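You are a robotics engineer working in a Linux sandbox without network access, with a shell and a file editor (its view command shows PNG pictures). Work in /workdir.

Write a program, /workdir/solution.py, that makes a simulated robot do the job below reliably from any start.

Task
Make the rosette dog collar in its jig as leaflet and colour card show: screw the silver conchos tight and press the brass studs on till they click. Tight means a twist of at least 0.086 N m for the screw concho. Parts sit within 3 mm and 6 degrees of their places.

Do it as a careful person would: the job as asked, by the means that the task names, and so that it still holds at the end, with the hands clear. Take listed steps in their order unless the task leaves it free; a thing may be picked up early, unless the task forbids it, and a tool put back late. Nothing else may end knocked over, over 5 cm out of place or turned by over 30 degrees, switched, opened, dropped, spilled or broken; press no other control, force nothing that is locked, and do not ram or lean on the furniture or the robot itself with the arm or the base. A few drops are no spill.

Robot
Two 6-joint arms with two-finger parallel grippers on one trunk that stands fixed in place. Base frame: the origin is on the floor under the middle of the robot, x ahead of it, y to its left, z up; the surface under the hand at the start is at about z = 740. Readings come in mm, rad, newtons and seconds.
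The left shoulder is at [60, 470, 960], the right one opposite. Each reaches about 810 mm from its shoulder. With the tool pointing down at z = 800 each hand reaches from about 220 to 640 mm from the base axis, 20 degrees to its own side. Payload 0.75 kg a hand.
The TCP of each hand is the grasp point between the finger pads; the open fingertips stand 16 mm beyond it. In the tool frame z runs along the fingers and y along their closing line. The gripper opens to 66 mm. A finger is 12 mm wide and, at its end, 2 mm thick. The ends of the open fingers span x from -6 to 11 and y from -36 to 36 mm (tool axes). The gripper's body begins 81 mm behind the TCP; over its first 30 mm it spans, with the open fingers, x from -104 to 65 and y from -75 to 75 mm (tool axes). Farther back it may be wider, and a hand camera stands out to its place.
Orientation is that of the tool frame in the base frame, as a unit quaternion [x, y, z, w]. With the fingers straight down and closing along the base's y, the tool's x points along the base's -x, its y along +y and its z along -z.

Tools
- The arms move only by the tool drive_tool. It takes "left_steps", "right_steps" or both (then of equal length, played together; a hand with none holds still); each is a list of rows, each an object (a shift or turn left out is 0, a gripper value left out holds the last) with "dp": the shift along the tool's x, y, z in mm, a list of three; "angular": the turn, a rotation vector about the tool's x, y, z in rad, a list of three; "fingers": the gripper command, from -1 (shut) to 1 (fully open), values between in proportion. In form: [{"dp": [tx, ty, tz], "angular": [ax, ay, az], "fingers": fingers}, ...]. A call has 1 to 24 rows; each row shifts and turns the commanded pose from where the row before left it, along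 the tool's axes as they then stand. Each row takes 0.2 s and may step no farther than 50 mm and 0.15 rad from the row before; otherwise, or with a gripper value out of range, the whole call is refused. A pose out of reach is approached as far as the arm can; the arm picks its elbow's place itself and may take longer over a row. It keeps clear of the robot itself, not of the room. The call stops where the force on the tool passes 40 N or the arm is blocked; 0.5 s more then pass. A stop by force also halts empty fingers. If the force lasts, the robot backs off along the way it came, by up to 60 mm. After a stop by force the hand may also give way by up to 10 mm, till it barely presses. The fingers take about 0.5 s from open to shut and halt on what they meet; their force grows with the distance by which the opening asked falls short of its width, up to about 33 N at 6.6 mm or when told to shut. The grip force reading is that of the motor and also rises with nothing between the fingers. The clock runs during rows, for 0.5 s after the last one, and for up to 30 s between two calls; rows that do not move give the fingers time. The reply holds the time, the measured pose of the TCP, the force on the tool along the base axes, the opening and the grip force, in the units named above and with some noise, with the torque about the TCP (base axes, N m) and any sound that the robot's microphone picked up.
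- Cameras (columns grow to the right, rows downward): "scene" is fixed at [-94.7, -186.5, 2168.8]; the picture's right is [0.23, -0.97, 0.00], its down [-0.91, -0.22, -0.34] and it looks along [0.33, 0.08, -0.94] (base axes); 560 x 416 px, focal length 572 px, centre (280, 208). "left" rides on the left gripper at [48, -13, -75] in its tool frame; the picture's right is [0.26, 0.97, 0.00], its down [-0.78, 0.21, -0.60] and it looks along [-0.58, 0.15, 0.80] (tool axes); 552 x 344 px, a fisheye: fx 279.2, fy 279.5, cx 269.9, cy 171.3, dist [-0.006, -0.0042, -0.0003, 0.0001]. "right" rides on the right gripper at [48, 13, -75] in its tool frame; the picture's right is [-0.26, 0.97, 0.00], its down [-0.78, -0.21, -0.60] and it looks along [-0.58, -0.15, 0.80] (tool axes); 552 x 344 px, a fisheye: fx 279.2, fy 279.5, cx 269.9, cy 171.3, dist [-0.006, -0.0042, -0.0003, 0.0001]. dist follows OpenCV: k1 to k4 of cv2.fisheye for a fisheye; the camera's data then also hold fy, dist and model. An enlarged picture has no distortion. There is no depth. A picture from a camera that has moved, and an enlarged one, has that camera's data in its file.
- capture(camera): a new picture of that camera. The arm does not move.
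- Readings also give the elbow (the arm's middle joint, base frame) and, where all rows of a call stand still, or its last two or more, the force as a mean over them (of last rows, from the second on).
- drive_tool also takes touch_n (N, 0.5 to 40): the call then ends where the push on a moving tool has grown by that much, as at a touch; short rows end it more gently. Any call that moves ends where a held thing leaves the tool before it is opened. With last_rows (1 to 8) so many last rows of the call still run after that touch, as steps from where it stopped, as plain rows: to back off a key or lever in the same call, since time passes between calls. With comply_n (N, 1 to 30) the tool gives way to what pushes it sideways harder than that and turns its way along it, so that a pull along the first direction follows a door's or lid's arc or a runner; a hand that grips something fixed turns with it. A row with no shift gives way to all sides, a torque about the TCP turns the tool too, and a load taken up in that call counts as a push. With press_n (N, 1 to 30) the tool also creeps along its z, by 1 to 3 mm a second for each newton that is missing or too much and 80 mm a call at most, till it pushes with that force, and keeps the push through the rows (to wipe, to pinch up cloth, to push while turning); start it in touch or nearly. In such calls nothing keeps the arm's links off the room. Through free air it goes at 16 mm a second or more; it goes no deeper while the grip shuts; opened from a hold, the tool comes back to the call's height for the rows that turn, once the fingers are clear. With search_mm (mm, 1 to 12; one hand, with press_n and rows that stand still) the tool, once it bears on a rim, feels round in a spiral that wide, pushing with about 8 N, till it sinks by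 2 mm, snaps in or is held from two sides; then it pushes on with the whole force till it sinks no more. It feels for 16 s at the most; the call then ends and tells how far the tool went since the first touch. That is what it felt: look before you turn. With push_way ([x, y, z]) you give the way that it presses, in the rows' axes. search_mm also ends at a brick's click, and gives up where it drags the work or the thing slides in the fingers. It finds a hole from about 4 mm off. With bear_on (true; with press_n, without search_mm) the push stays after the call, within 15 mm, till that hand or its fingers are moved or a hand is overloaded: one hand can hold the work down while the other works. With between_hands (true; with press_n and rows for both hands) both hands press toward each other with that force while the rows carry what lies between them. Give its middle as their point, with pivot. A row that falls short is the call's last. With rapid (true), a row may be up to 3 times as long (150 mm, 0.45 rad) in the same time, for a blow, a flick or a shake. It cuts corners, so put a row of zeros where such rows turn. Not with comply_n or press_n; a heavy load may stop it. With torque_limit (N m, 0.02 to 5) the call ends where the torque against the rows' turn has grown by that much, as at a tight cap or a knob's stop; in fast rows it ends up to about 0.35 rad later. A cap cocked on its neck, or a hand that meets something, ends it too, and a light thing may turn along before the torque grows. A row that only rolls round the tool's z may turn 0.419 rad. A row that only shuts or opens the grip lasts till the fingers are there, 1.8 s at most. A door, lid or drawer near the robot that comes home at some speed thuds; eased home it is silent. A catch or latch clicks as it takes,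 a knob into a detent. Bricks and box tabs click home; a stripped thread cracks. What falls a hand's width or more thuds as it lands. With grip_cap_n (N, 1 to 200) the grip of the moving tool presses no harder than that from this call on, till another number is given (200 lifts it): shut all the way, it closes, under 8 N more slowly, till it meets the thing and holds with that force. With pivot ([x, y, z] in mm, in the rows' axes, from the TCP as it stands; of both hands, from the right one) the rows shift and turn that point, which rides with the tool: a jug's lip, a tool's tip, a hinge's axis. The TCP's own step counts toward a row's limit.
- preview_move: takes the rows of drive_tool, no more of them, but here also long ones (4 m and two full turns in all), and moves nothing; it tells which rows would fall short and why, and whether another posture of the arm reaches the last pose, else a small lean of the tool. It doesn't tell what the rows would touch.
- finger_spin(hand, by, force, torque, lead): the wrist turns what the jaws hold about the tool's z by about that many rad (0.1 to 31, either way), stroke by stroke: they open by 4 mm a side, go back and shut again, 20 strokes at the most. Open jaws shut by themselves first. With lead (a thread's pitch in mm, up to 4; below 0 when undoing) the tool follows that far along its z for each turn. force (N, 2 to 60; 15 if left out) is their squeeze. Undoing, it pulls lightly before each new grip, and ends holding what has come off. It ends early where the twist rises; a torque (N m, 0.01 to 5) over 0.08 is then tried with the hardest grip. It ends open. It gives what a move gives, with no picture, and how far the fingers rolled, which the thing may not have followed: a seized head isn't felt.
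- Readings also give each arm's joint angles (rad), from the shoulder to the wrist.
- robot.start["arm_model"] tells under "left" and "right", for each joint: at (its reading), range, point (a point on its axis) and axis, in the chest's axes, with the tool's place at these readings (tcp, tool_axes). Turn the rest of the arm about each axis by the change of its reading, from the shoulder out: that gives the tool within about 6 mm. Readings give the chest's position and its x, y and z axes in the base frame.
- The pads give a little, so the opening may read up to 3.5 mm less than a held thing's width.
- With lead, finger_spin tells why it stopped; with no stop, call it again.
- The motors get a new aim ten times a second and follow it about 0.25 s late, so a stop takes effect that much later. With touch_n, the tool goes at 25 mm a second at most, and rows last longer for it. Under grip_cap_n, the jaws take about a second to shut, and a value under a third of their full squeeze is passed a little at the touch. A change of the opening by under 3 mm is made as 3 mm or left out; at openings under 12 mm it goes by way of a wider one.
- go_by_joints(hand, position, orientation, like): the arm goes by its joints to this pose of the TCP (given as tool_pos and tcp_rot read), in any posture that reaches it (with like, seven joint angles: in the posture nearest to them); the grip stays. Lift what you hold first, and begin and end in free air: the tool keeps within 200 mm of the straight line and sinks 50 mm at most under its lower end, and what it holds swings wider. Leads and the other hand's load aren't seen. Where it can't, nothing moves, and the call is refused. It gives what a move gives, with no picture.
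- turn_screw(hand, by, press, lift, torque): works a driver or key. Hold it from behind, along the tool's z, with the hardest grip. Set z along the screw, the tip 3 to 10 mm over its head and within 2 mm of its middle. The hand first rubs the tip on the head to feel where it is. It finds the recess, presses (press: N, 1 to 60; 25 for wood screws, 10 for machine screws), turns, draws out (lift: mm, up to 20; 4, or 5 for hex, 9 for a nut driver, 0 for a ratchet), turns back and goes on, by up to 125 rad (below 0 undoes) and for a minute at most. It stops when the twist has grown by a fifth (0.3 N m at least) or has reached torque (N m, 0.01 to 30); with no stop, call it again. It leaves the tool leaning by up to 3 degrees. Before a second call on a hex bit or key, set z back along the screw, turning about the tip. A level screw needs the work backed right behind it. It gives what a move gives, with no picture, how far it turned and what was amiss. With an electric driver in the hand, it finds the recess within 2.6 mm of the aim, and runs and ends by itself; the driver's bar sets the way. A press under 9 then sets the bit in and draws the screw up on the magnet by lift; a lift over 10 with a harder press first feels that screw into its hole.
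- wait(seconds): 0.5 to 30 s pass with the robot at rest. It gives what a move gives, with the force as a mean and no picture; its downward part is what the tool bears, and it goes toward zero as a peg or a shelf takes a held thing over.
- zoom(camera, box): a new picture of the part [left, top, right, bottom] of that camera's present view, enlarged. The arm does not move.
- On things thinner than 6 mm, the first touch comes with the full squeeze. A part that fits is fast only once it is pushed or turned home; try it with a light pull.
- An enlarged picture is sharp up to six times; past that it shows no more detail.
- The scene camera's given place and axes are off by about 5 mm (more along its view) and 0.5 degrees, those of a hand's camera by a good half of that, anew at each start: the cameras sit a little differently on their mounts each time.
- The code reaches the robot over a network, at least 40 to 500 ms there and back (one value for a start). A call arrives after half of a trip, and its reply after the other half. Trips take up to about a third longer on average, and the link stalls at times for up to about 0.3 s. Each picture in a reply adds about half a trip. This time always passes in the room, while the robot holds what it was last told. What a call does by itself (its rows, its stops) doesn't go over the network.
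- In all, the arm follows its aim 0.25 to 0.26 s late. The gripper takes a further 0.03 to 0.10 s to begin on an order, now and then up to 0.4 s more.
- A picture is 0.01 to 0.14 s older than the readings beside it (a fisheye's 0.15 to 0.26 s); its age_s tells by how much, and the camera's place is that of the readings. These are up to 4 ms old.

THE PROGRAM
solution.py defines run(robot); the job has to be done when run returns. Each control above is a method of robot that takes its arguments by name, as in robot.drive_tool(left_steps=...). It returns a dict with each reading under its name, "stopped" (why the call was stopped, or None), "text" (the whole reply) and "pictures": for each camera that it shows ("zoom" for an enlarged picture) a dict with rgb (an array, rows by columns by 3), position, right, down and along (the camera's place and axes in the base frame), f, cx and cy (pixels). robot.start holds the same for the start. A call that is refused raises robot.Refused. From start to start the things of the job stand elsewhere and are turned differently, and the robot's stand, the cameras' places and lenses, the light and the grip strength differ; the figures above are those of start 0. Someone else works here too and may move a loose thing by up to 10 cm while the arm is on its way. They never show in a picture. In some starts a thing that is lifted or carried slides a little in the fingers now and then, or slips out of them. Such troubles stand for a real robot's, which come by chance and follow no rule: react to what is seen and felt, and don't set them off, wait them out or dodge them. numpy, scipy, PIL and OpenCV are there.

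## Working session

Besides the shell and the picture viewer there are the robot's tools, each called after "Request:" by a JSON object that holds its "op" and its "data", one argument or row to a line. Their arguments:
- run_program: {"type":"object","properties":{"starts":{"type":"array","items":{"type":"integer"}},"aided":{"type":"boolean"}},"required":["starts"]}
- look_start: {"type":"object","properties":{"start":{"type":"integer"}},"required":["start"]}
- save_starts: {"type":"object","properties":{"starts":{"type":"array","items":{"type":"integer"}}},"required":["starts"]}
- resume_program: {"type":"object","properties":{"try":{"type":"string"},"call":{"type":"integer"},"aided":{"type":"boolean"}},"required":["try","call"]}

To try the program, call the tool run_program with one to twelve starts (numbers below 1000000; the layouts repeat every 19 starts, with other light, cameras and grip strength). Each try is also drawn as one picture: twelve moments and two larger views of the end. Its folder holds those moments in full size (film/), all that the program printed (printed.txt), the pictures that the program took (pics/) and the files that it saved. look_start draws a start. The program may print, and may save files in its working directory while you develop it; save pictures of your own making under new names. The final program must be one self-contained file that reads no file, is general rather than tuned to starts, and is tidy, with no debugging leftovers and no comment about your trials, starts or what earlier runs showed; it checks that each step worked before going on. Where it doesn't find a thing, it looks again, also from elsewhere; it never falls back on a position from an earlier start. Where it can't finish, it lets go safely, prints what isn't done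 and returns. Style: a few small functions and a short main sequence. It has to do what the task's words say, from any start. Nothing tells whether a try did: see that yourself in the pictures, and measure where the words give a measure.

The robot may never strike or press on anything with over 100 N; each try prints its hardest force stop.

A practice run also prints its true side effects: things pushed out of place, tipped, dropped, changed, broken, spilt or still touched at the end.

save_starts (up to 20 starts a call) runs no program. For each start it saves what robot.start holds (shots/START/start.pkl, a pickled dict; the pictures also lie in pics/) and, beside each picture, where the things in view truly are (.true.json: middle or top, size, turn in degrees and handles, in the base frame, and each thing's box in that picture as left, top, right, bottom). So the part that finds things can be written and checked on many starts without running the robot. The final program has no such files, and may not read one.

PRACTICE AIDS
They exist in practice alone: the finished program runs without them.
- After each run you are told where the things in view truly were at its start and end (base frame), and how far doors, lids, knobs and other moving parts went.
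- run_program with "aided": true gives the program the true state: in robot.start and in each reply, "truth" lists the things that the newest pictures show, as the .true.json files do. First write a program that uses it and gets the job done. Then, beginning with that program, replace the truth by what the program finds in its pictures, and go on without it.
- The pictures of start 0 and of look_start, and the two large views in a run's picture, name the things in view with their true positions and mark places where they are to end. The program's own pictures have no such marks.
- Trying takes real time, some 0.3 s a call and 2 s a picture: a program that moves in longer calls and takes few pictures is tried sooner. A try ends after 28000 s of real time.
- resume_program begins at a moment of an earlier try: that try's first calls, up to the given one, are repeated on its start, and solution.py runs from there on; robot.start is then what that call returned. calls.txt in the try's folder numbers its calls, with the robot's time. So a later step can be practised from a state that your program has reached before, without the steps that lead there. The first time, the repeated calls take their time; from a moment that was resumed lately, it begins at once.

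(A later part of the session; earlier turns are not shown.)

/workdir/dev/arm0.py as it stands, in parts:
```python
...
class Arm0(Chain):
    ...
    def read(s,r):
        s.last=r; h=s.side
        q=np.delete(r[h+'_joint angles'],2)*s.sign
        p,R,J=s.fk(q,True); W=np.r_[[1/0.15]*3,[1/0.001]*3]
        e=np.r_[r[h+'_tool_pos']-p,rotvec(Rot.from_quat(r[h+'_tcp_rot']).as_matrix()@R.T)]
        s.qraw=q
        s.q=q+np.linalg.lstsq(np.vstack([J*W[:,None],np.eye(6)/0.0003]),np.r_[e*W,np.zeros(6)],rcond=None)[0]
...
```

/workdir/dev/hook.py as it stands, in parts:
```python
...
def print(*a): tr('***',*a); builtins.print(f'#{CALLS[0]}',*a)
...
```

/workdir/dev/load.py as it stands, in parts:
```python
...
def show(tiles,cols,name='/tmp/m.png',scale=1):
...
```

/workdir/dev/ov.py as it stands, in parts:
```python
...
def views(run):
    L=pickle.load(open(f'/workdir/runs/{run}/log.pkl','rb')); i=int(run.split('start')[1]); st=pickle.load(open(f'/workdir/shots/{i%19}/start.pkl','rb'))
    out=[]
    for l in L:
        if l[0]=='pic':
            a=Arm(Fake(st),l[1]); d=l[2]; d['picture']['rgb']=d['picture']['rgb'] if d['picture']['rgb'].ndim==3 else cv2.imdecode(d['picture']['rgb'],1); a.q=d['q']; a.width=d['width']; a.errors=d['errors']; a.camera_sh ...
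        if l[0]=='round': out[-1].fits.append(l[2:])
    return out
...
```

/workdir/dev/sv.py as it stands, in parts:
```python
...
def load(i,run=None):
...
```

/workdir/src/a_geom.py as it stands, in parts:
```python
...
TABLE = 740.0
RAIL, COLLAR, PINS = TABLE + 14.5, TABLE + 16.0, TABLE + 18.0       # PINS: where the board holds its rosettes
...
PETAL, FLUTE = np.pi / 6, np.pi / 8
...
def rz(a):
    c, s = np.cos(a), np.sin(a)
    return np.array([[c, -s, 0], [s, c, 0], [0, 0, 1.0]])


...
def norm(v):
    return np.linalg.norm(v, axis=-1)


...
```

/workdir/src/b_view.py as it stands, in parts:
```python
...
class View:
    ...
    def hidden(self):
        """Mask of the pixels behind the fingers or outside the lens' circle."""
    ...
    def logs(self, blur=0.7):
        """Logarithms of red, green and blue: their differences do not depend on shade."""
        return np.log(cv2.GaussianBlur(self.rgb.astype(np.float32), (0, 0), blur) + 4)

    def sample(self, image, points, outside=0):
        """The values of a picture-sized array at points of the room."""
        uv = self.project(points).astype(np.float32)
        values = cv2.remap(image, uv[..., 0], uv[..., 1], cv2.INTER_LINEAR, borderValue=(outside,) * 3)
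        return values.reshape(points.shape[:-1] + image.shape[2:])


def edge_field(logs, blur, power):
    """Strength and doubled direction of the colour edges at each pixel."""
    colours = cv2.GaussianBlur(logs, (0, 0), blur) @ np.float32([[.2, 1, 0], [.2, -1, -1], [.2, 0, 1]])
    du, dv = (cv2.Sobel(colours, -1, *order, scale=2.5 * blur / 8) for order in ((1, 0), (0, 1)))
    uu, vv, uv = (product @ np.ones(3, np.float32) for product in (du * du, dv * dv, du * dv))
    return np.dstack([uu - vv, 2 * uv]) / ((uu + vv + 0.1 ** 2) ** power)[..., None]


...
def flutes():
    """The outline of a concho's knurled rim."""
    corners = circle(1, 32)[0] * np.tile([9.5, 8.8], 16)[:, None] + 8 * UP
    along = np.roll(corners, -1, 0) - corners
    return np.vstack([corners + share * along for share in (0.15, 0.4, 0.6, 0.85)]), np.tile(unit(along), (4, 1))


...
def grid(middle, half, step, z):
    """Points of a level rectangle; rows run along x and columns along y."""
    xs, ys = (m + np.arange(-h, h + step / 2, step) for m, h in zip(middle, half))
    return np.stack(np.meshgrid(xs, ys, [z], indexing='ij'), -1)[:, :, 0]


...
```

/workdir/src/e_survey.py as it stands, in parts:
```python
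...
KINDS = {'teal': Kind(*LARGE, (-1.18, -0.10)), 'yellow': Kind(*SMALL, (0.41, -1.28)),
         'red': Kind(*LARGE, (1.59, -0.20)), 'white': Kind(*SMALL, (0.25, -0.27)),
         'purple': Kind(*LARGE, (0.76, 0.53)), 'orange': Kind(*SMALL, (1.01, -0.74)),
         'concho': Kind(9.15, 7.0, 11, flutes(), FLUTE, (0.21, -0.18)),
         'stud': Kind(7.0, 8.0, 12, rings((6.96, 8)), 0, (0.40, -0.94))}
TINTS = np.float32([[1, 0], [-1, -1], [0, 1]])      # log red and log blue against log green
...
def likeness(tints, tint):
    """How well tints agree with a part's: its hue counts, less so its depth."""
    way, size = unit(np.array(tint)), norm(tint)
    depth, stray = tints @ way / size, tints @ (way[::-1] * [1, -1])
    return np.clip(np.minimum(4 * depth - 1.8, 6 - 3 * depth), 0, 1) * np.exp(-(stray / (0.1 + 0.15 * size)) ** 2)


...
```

```bash
cd /workdir; cat dev/load.py; grep -n "concho" runs/037_start11/trace.txt | head -150 | tail -90 | cut -c1-150 | awk 'NR%3==0' | head -30; python3 dev/ov.py 037_start11 467,472,474,486 400; cp /tmp/m.png /tmp/m1.png;  python3 dev/ov.py 037_start8 626,633,662,664 400; python3 -c "
import cv2,numpy as np
a=cv2.imread('/tmp/m1.png');b=cv2.imread('/tmp/m.png');w=max(a.shape[1],b.shape[1])
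f=lambda x:np.pad(x,((0,0),(0,w-x.shape[1]),(0,0)))
cv2.imwrite('/tmp/m.png',np.vstack([f(a),f(b)]))"
```

```text
import sys,pickle,glob,numpy as np
np.set_printoptions(linewidth=200,suppress=True,precision=2)
for f in sorted(glob.glob('/workdir/src/[a-y]_*.py')): exec(compile(open(f).read(),f,'exec'))
from PIL import Image
def show(tiles,cols,name='/tmp/m.png',scale=1):
    h=max(t.shape[0] for t in tiles); w=max(t.shape[1] for t in tiles); rows=-(-len(tiles)//cols)
    M=np.zeros((h*rows,w*cols,3),np.uint8)
    for i,t in enumerate(tiles):
        if t.ndim==2: t=np.dstack([t]*3)
        M[i//cols*h:i//cols*h+t.shape[0],i%cols*w:i%cols*w+t.shape[1]]=np.clip(t,0,255)
    if scale!=1: M=cv2.resize(M,None,fx=scale,fy=scale,interpolation=cv2.INTER_AREA)
    Image.fromarray(M).save(name)
134:#336 sight concho zoom [488.9  104.03 772.96] d [-0.16  0.21 -0.45] yaw 7.5 c 0.83
137:#338 sight concho zoom [489.11 103.03 773.92] d [ 0.02 -0.02  0.07] yaw 9.2 c 0.96
141:#345 sight concho zoom [490.01 102.33 773.67] d [ 0.93 -0.85  0.12] yaw 11.2 c 0.93
144:#348 sight concho zoom [490.02 102.66 773.2 ] d [-0.   -0.01  0.01] yaw 3.7 c 0.96
147:#354 sight concho zoom [490.01 102.72 773.14] d [ 0.09  0.5  -0.19] yaw 3.7 c 0.88
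150:#357 sight concho zoom [489.91 102.4  772.9 ] d [ 0.01 -0.    0.07] yaw 17.0 c 0.97
153:#363 sight concho zoom [489.91 102.74 772.82] d [-0.19 -0.17 -0.09] yaw 18.8 c 0.92
156:#366 sight concho zoom [490.04 102.82 772.66] d [-0.01 -0.01  0.05] yaw 9.5 c 0.96
159:#372 sight concho zoom [489.92 102.11 772.27] d [ 0.12 -0.33 -0.17] yaw 15.0 c 0.85
162:#375 sight concho zoom [489.85 102.1  772.21] d [ 0.    0.01 -0.01] yaw 3.7 c 0.96
165:#381 sight concho zoom [489.82 102.18 771.94] d [-0.12  0.21 -0.19] yaw 7.5 c 0.97
168:#384 sight concho zoom [489.91 102.06 771.78] d [ 0.06  0.02 -0.17] yaw -1.7 c 0.98
171:#390 sight concho zoom [488.92 103.14 771.34] d [-0.3   0.02 -0.25] yaw 0.0 c 0.98
174:#393 sight concho zoom [489.08 103.19 771.17] d [ 0.02  0.   -0.05] yaw 13.0 c 0.97
177:#399 sight concho zoom [489.11 103.22 770.87] d [-0.15  0.   -0.17] yaw 11.2 c 0.89
180:#402 sight concho zoom [489.08 103.   770.74] d [0. 0. 0.] yaw 3.7 c 0.97
183:#408 sight concho zoom [490.07 102.72 770.45] d [ 0.38 -0.61 -0.11] yaw 7.5 c 0.98
186:#411 sight concho zoom [490.08 102.5  770.38] d [-0.01 -0.    0.03] yaw 18.8 c 0.97
189:#417 sight concho zoom [489.83 102.12 770.2 ] d [-0.17 -0.26 -0.06] yaw 0.0 c 0.98
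192:#420 sight concho zoom [489.86 103.22 770.16] d [-0.01 -0.    0.04] yaw 13.0 c 0.97
195:#426 sight concho zoom [489.67 103.16 769.91] d [-0.28  0.17 -0.03] yaw 11.2 c 0.96
198:#429 sight concho zoom [489.52 103.16 769.97] d [-0.01 -0.    0.07] yaw 9.2 c 0.98
203:#440 sight concho fish [ 425.98 -401.3   739.95] d [-0.25 -0.   -0.05] yaw 3.7 c 0.71
210:#457 sight concho zoom [489.52  17.97 771.11] d [0.3  0.66 0.33] yaw 18.8 c 0.48
217:#472 sight concho zoom [489.51  19.63 773.03] d [-1.07  0.09 -0.09] yaw 11.2 c 0.72
220:#474 sight concho zoom [489.37  20.63 778.61] d [0.51 0.37 2.27] yaw 13.0 c 0.41
225:#486 *** concho on post 5: post 5 does not show
230:#499 sight concho fish [ 346.49 -340.62  740.05] d [0.06 0.   0.05] yaw 18.8 c 0.56
237:#510 *** concho on post 5: post 5 does not show
243:#524 *** Not done: concho on post 5, concho on post 7, stud on post 1, stud on post 2, stud on post 4, stud on post 6, stud on post 8, stud on pos
4
3
```

View /tmp/m.png

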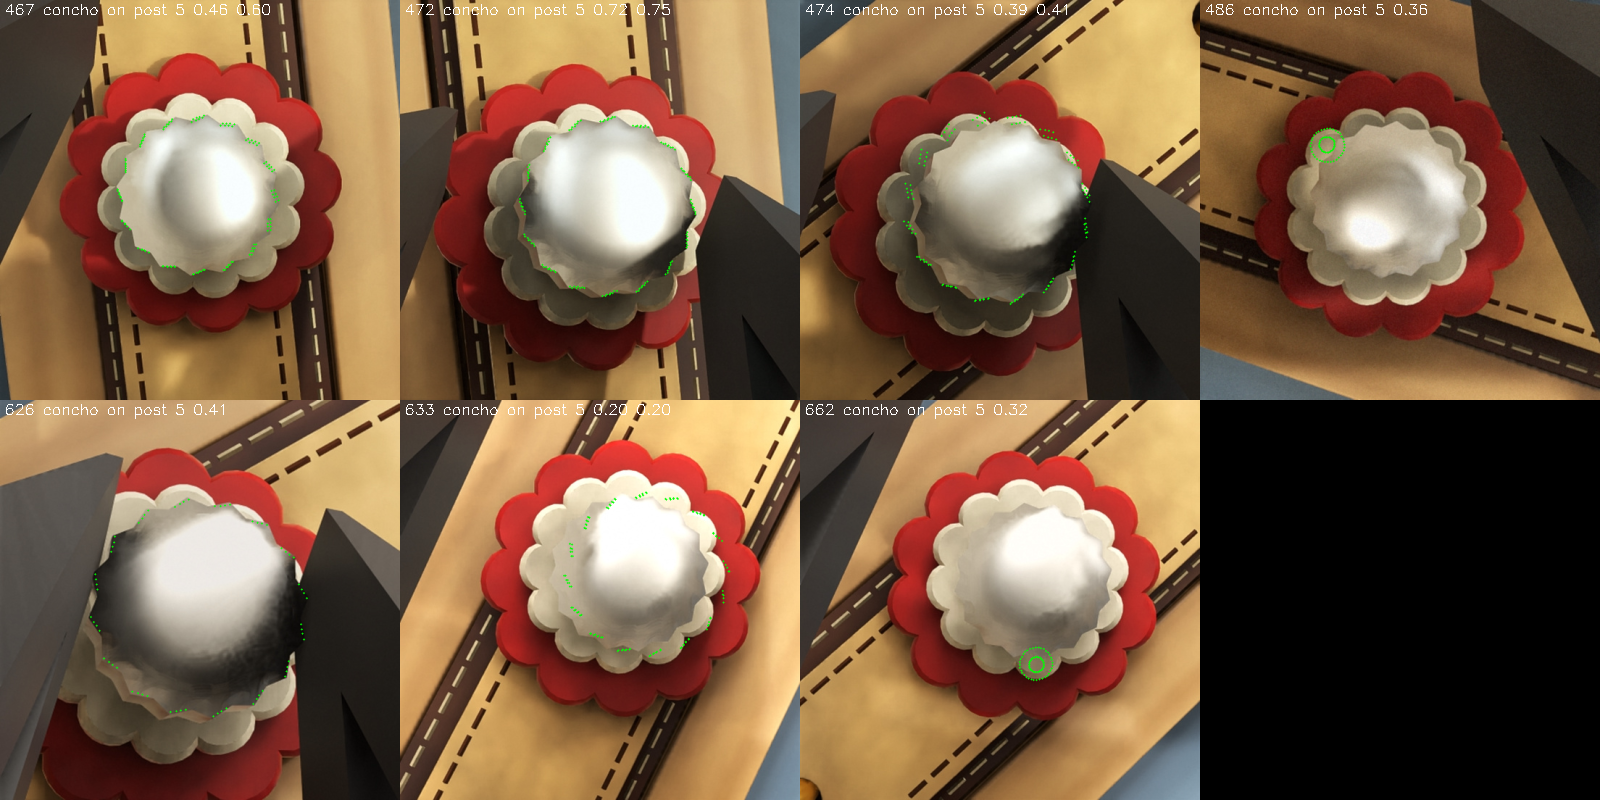

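```bash
cd /workdir; cat > dev/t30.py <<'EOF'
__name__='x'
exec(open('/workdir/dev/ov.py').read())
import time
V=[v for v in views('037_start11') if v.call in (457,459,461,463,467,472,474,486,345,390)]+[v for v in views('037_start8') if 600<v.call<670 and not v.fisheye]
def ef(logs,blur,power,floor):
    colours = cv2.GaussianBlur(logs, (0, 0), blur) @ np.float32([[.2, 1, 0], [.2, -1, -1], [.2, 0, 1]])
    du, dv = (cv2.Sobel(colours, -1, *order, scale=2.5 * blur / 8) for order in ((1, 0), (0, 1)))
    uu, vv, uv = (product @ np.ones(3, np.float32) for product in (du * du, dv * dv, du * dv))
    return np.dstack([uu - vv, 2 * uv]) / ((uu + vv + floor ** 2) ** power)[..., None]
pts,al=flutes()
def maps(v,g,floor,blur,reach=5):
    P=grid(g[:2],[reach+10.5]*2,0.1,g[2]+8)
    seen=v.sample(np.float32(1-cv2.dilate(v.hidden(),np.ones((9,9)))),P)
    F=ef(v.sample(v.logs(0.5),P),blur,1,floor)*seen[...,None]
    out=[]
    for yaw in FLUTE*np.arange(8)/8:
        p,a=pts@rz(yaw).T,al@rz(yaw).T
        K=np.zeros((211,211,2),np.float32)
        du,dv=a[:,1],a[:,0]
        np.add.at(K,(np.rint(p[:,0]*10).astype(int)+105,np.rint(p[:,1]*10).astype(int)+105),np.c_[dv*dv-du*du,-2*du*dv]/len(p))
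        out.append(cv2.matchTemplate(F.astype(np.float32),K,cv2.TM_CCORR))
    return np.array(out),P[105:-105,105:-105]
for v in V:
    if not v.fits: continue
    g=v.fits[0][0].copy()
    if len(v.fits[0][1][0])==144: g=g-[0,0,2.5]
    line=f'{v.call} '
    for floor,blur,sub in ((.1,1.2,0),(.03,1.2,0),(.01,1.2,0),(.03,1.2,1),(.01,1.2,1),(.01,1.8,1)):
        M,P=maps(v,g,floor,blur)
        S=(M-sub*np.roll(M,4,0)*0.7).max(0); i,j=np.unravel_index(S.argmax(),S.shape); far=norm(P[...,:2]-P[i,j,:2])>0.8
        line+='| %5.1f %5.1f y%d %.2f/%.2f '%(*(P[i,j,:2]-g[:2]),M[:,i,j].argmax(),S.max(),S[far].max())
    print(line)
EOF
python3 dev/t30.py
```

```text
345 |   0.9  -0.8 y4 0.93/0.37 |   0.9  -0.8 y4 0.95/0.44 |   0.9  -0.8 y4 0.95/0.47 |   0.9  -0.8 y4 0.91/0.32 |   0.9  -0.8 y4 0.91/0.36 |   0.9  -0.9 y4 0.87/0.40 
390 |  -0.3  -0.0 y0 0.98/0.34 |  -0.3  -0.0 y0 0.99/0.42 |  -0.3  -0.0 y0 0.99/0.46 |  -0.3   0.1 y0 0.95/0.30 |  -0.3   0.1 y0 0.96/0.34 |  -0.3   0.1 y0 0.93/0.38 
457 |   0.2   0.7 y7 0.58/0.21 |   0.2   0.6 y7 0.68/0.32 |   0.2   0.6 y7 0.69/0.36 |   0.2   0.6 y7 0.68/0.23 |   0.3   0.6 y7 0.69/0.26 |   0.2   0.6 y7 0.67/0.28 
467 |  -0.8  -1.0 y4 0.43/0.20 |  -1.0  -1.1 y4 0.74/0.36 |  -1.0  -1.0 y4 0.87/0.47 |  -1.0  -1.1 y4 0.72/0.23 |  -1.0  -1.1 y4 0.84/0.33 |  -1.0  -1.1 y4 0.88/0.34 
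472 |  -1.1   0.1 y4 0.70/0.35 |  -1.1   0.1 y4 0.88/0.54 |  -1.1   0.1 y4 0.91/0.61 |  -1.1   0.1 y4 0.81/0.42 |  -1.1   0.1 y4 0.83/0.47 |  -1.0   0.2 y4 0.79/0.41 
474 |  -1.2  -0.3 y4 0.57/0.35 |  -1.2  -0.3 y4 0.72/0.50 |  -1.2  -0.3 y4 0.74/0.56 |  -1.2  -0.3 y4 0.63/0.40 |  -1.2  -0.3 y4 0.64/0.44 |  -1.2  -0.2 y4 0.62/0.41 
486 |  -0.9  -2.1 y4 0.32/0.25 |  -0.7  -2.2 y4 0.47/0.42 |  -0.7  -2.5 y4 0.56/0.52 |  -0.7  -2.5 y4 0.45/0.33 |  -0.7  -2.5 y4 0.56/0.43 |  -0.7  -2.4 y4 0.75/0.44 
601 |   0.0  -0.4 y6 0.97/0.39 |   0.0  -0.4 y6 0.99/0.51 |   0.0  -0.4 y6 0.99/0.54 |   0.2  -0.5 y6 0.91/0.37 |   0.2  -0.5 y6 0.90/0.38 |   0.0  -0.4 y6 0.91/0.37 
607 |  -4.2   4.4 y0 0.18/0.18 |  -3.3   2.9 y5 0.25/0.25 |  -2.9   2.9 y6 0.31/0.30 |   4.1   4.5 y7 0.18/0.17 |   0.9   4.9 y2 0.20/0.20 |   1.7   3.9 y6 0.23/0.22 
612 |  -0.6  -0.3 y2 0.75/0.39 |  -0.6  -0.3 y2 0.95/0.60 |  -0.6  -0.3 y2 0.97/0.68 |  -0.6  -0.3 y2 0.88/0.44 |  -0.6  -0.3 y2 0.89/0.47 |  -0.5  -0.3 y2 0.88/0.47 
621 |  -0.1  -0.8 y6 0.62/0.28 |  -0.1  -0.8 y6 0.71/0.41 |  -0.1  -0.8 y6 0.73/0.46 |  -0.1  -0.8 y6 0.67/0.33 |  -0.1  -0.8 y6 0.68/0.38 |  -0.1  -0.8 y6 0.67/0.39 
626 |  -0.5   1.1 y7 0.50/0.26 |  -0.5   1.1 y7 0.64/0.37 |  -0.5   1.1 y7 0.67/0.43 |  -0.5   1.0 y7 0.59/0.31 |  -0.5   1.0 y7 0.62/0.37 |  -0.5   1.1 y7 0.58/0.37 
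633 |   0.7  -2.7 y4 0.33/0.17 |   0.8  -2.7 y4 0.65/0.28 |   0.8  -2.7 y4 0.80/0.36 |   0.8  -2.7 y4 0.65/0.19 |   0.8  -2.8 y4 0.82/0.25 |   0.8  -2.8 y4 0.85/0.29 
642 |   0.2  -0.4 y6 0.73/0.24 |   0.2  -0.4 y6 0.93/0.46 |   0.2  -0.4 y6 0.96/0.58 |   0.2  -0.4 y6 0.88/0.31 |   0.3  -0.4 y6 0.88/0.40 |   0.3  -0.4 y6 0.87/0.42 
662 |   0.6  -2.3 y4 0.27/0.18 |   0.7  -2.3 y4 0.55/0.29 |   0.8  -2.4 y3 0.71/0.39 |   0.7  -2.3 y4 0.55/0.19 |   0.8  -2.4 y3 0.71/0.28 |   0.8  -2.4 y3 0.74/0.30 
```

```bash
cd /workdir; cat > dev/t31.py <<'EOF'
__name__='x'
exec(open('/workdir/dev/ov.py').read())
V=[v for v in views('037_start11') if v.call in (149,155,160,166)]
tiles=[]
for v in V:
    t=[t for t in v.truth if 'purple' in t['name']][0]; c=np.array(t['centre']); print(v.call,c,v.eye,v.width)
    kind=KINDS['purple']; step=1.25
    for floor in (TABLE,PINS):
        points=grid(c[:2],(60,60),step,floor+kind.rim)
        span = step * np.arange(-17, 18); spokes = span + 1j * span[:, None]
        ring = np.exp(-((abs(spokes) - kind.radius) / 0.8) ** 2); ring = ring / ring.sum() * np.exp(2j * np.angle(spokes))
        face = np.float32(abs(abs(spokes) - 0.6 * kind.radius) < 0.25 * kind.radius)
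        logs = v.sample(v.logs(0.5), points); field = edge_field(logs, 0.8, 1)
        roundness = cv2.filter2D(field[..., 0], -1, ring.real) + cv2.filter2D(field[..., 1], -1, ring.imag)
        colour = cv2.filter2D(likeness(logs @ TINTS - v.arm.table_tint, kind.tint), -1, face / face.sum())
        sees=v.sees(points)
        seen = cv2.erode(np.uint8(sees), np.ones((int(2 * kind.radius / step),) * 2))
        m=(slice(42,55),)*2
        print(floor,roundness[m].max(),colour[m].max(),seen[m].mean(),(logs @ TINTS - v.arm.table_tint)[48+8,48])
        tiles+= [v.sample(v.rgb,points),sees*255,roundness*255,colour*255]
show(tiles,8,scale=2)
EOF
python3 dev/t31.py
```

```text
Traceback (most recent call last):
  File "/workdir/dev/t31.py", line 6, in <module>
    t=[t for t in v.truth if 'purple' in t['name']][0]; c=np.array(t['centre']); print(v.call,c,v.eye,v.width)
      ~~~~~~~~~~~~~~~~~~~~~~~~~~~~~~~~~~~~~~~~~~~~~^^^
IndexError: list index out of range
```

View /tmp/m.png

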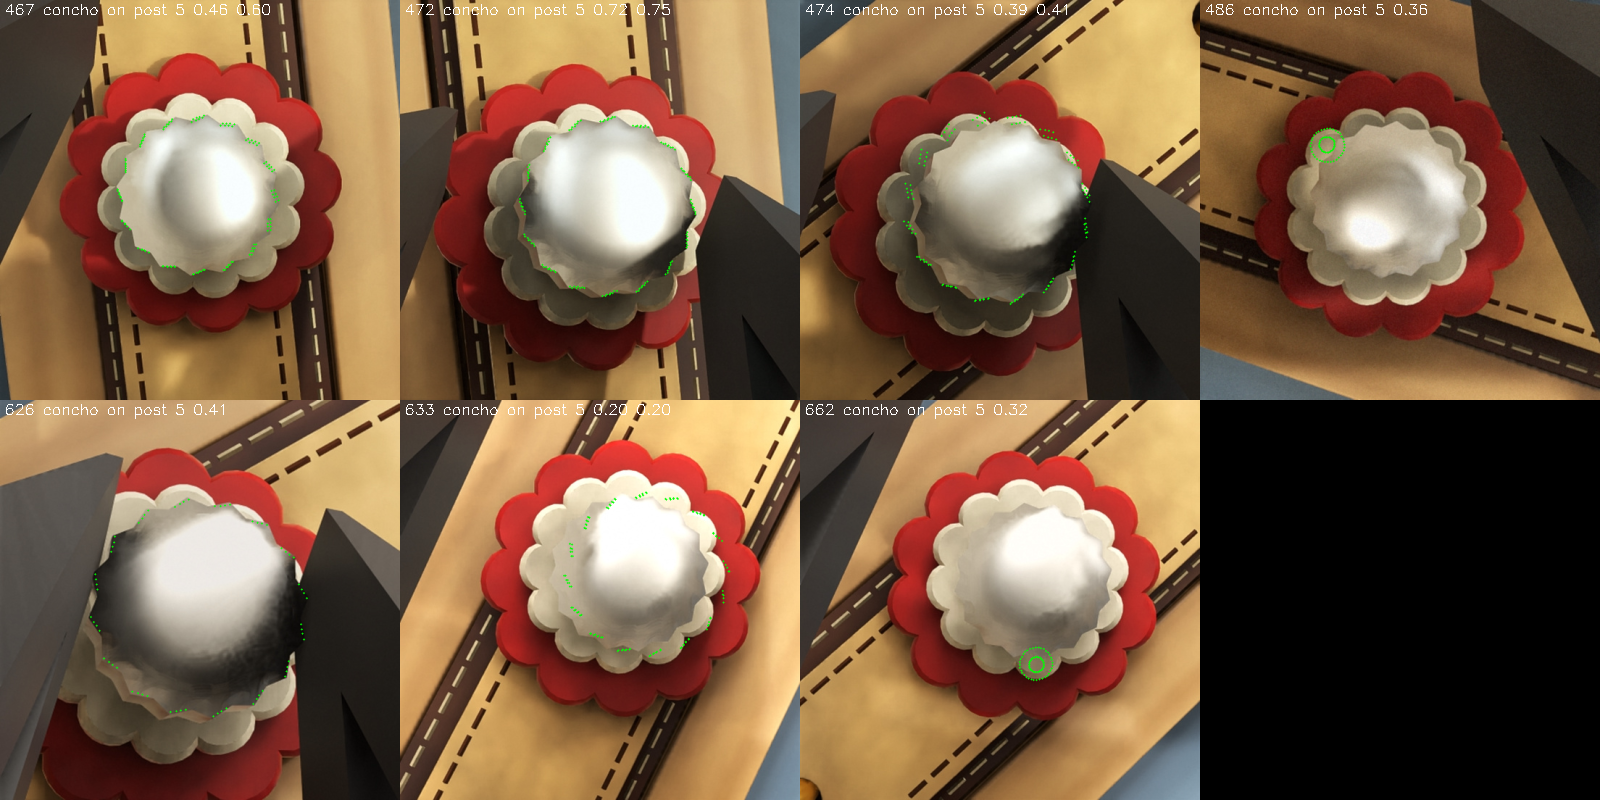

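```bash
cd /workdir; python3 - <<'EOF'
__name__='x'
exec(open('/workdir/dev/ov.py').read())
V=[v for v in views('037_start11') if v.call in (149,)]
for t in V[0].truth: print(t['name'],t['centre'])
print(V[0].tip)
EOF
sed -i "s/t=\[t for t in v.truth if 'purple' in t\['name'\]\]\[0\]/t=min([t for t in v.truth if 'ros' in t['name']],key=lambda t:norm(t['centre'][:2]-v.tip[:2]))/" dev/t31.py; python3 dev/t31.py
```

```text
face strap [486.0, 20.0, 758.0]
large leather rosette [487.0, 105.0, 762.0]
large leather rosette [486.0, 21.0, 762.0]
large leather rosette [386.0, 391.0, 760.0]
small leather rosette [315.0, 282.0, 760.0]
small leather rosette [326.0, 397.0, 760.0]
small leather rosette [321.0, 340.0, 760.0]
screw concho [423.0, -400.0, 745.0]
screw concho [343.0, -340.0, 745.0]
screw concho [341.0, -84.0, 745.0]
brass stud [384.0, 222.0, 746.0]
brass stud [440.0, -278.0, 746.0]
brass stud [303.0, -2.0, 746.0]
brass stud [415.0, -238.0, 746.0]
brass stud [291.0, 172.0, 746.0]
rosette board [351.0, 336.0, 752.0]
[385.07 391.48 804.  ]
149 [386. 391. 760.] [368.95 370.05 905.18] 66.0
740.0 0.6574693 0.9935073376573456 0.0 [0.72 0.36]
758.0 0.85922766 0.9926360895771432 0.0 [0.78 0.55]
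155 [386. 391. 760.] [369.83 369.63 906.01] 66.0
740.0 0.61842364 0.9942231108433152 0.0 [0.68 0.39]
758.0 0.8413615 0.9930597665850635 0.0 [0.79 0.56]
160 [386. 391. 760.] [370.43 366.88 906.18] 66.0
740.0 0.6570505 0.9960044706130365 0.0 [0.76 0.51]
758.0 0.85037917 0.9939427553548643 0.0 [0.83 0.58]
166 [386. 391. 760.] [370.13 367.19 906.49] 66.0
740.0 0.6249598 0.9940686082027154 0.0 [0.74 0.49]
758.0 0.83285594 0.9931644721655405 0.0 [0.83 0.55]
```

View /tmp/m.png

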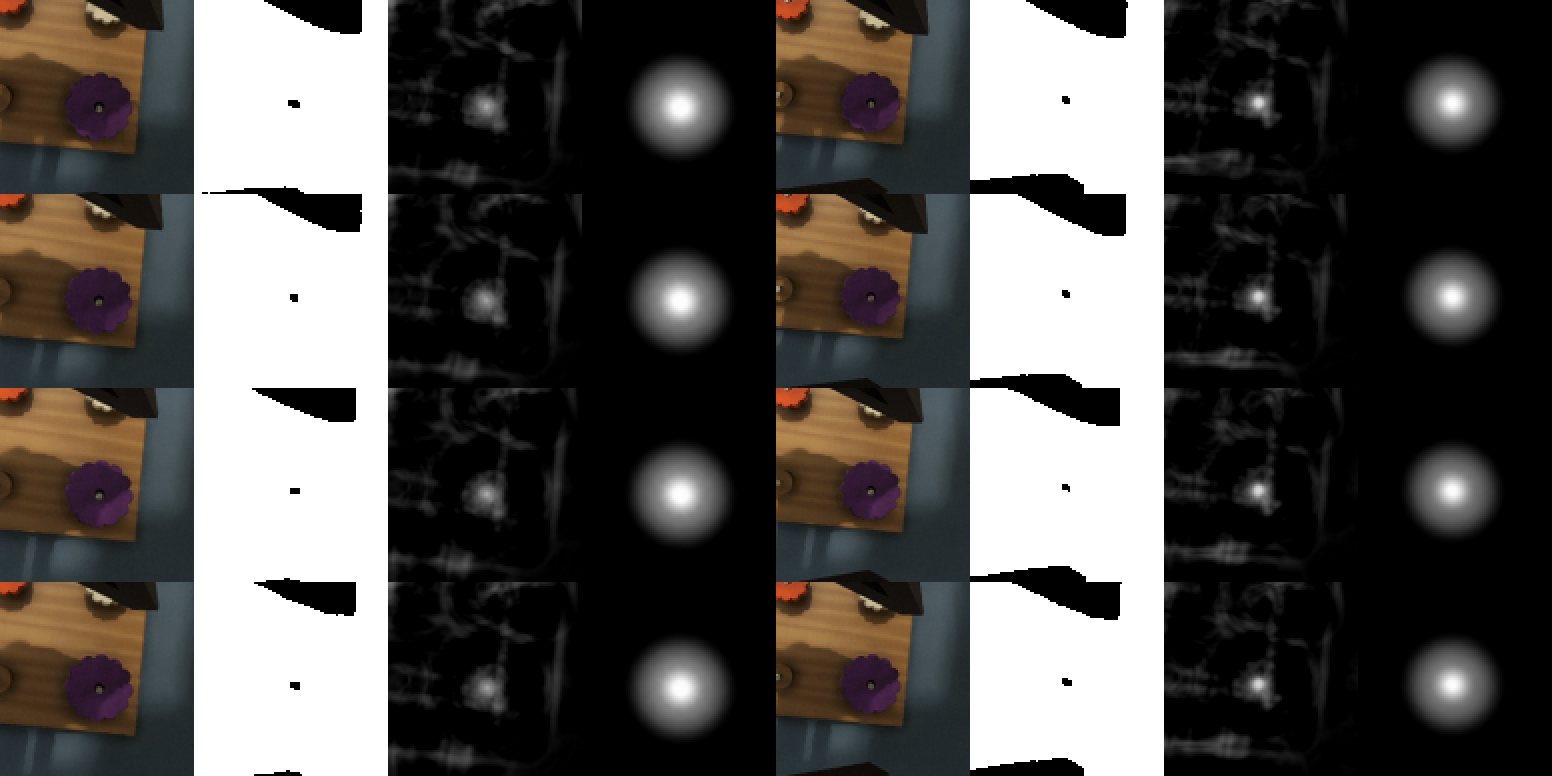

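```bash
cd /workdir; python3 - <<'EOF'
exec(open('/workdir/dev/load.py').read())
T=[]
for i in range(0,19,2):
    st=pickle.load(open(f'shots/{i}/start.pkl','rb'))
    for s in ('left','right'):
        p=st['pictures'][s]; m=p['rgb'].max(2)<6; v,u=np.nonzero(m); r=np.hypot((u-p['cx'])/p['f'],(v-p['cy'])/p['fy']); 
        v2,u2=np.nonzero(p['rgb'].max(2)>25); r2=np.hypot((u2-p['cx'])/p['f'],(v2-p['cy'])/p['fy'])
        print(i,s,p['rgb'].shape,round(p['f']),round(p['cx']),round(p['cy']),m.sum(),np.percentile(r,[0,5,50]) if m.any() else '',r2.max().round(2))
        if s=='left' and i<8: T+=[p['rgb'],m*255]
show(T,4,scale=.7)
EOF
```

```text
0 left (344, 552, 3) 279 270 171 1315 [0.9  1.11 1.13] 1.11
0 right (344, 552, 3) 279 270 171 1473 [0.42 0.94 1.12] 1.11
2 left (344, 552, 3) 279 270 171 1371 [0.92 1.11 1.12] 1.11
2 right (344, 552, 3) 279 270 171 1223 [0.94 1.11 1.13] 1.11
4 left (344, 552, 3) 279 270 171 1182 [0.87 1.11 1.13] 1.11
4 right (344, 552, 3) 279 270 171 1264 [0.4  1.08 1.13] 1.11
6 left (344, 552, 3) 279 270 171 1249 [0.94 1.11 1.13] 1.11
6 right (344, 552, 3) 279 270 171 1524 [0.4  0.96 1.12] 1.11
8 left (344, 552, 3) 279 270 171 1342 [0.9  1.11 1.12] 1.11
8 right (344, 552, 3) 279 270 171 1440 [0.42 0.92 1.12] 1.11
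10 left (344, 552, 3) 279 270 171 1336 [0.89 1.11 1.12] 1.11
10 right (344, 552, 3) 279 270 171 1221 [0.44 0.99 1.13] 1.11
12 left (344, 552, 3) 279 270 171 1203 [0.91 1.11 1.13] 1.11
12 right (344, 552, 3) 279 270 171 1222 [0.89 1.11 1.13] 1.11
14 left (344, 552, 3) 279 270 171 1364 [0.44 1.09 1.12] 1.11
14 right (344, 552, 3) 279 270 171 1318 [0.88 1.11 1.13] 1.11
16 left (344, 552, 3) 279 270 171 1192 [0.93 1.11 1.13] 1.11
16 right (344, 552, 3) 279 270 171 1270 [0.91 1.11 1.13] 1.11
18 left (344, 552, 3) 279 270 171 1287 [0.9  1.11 1.13] 1.11
18 right (344, 552, 3) 279 270 171 1393 [0.42 0.94 1.12] 1.11
```

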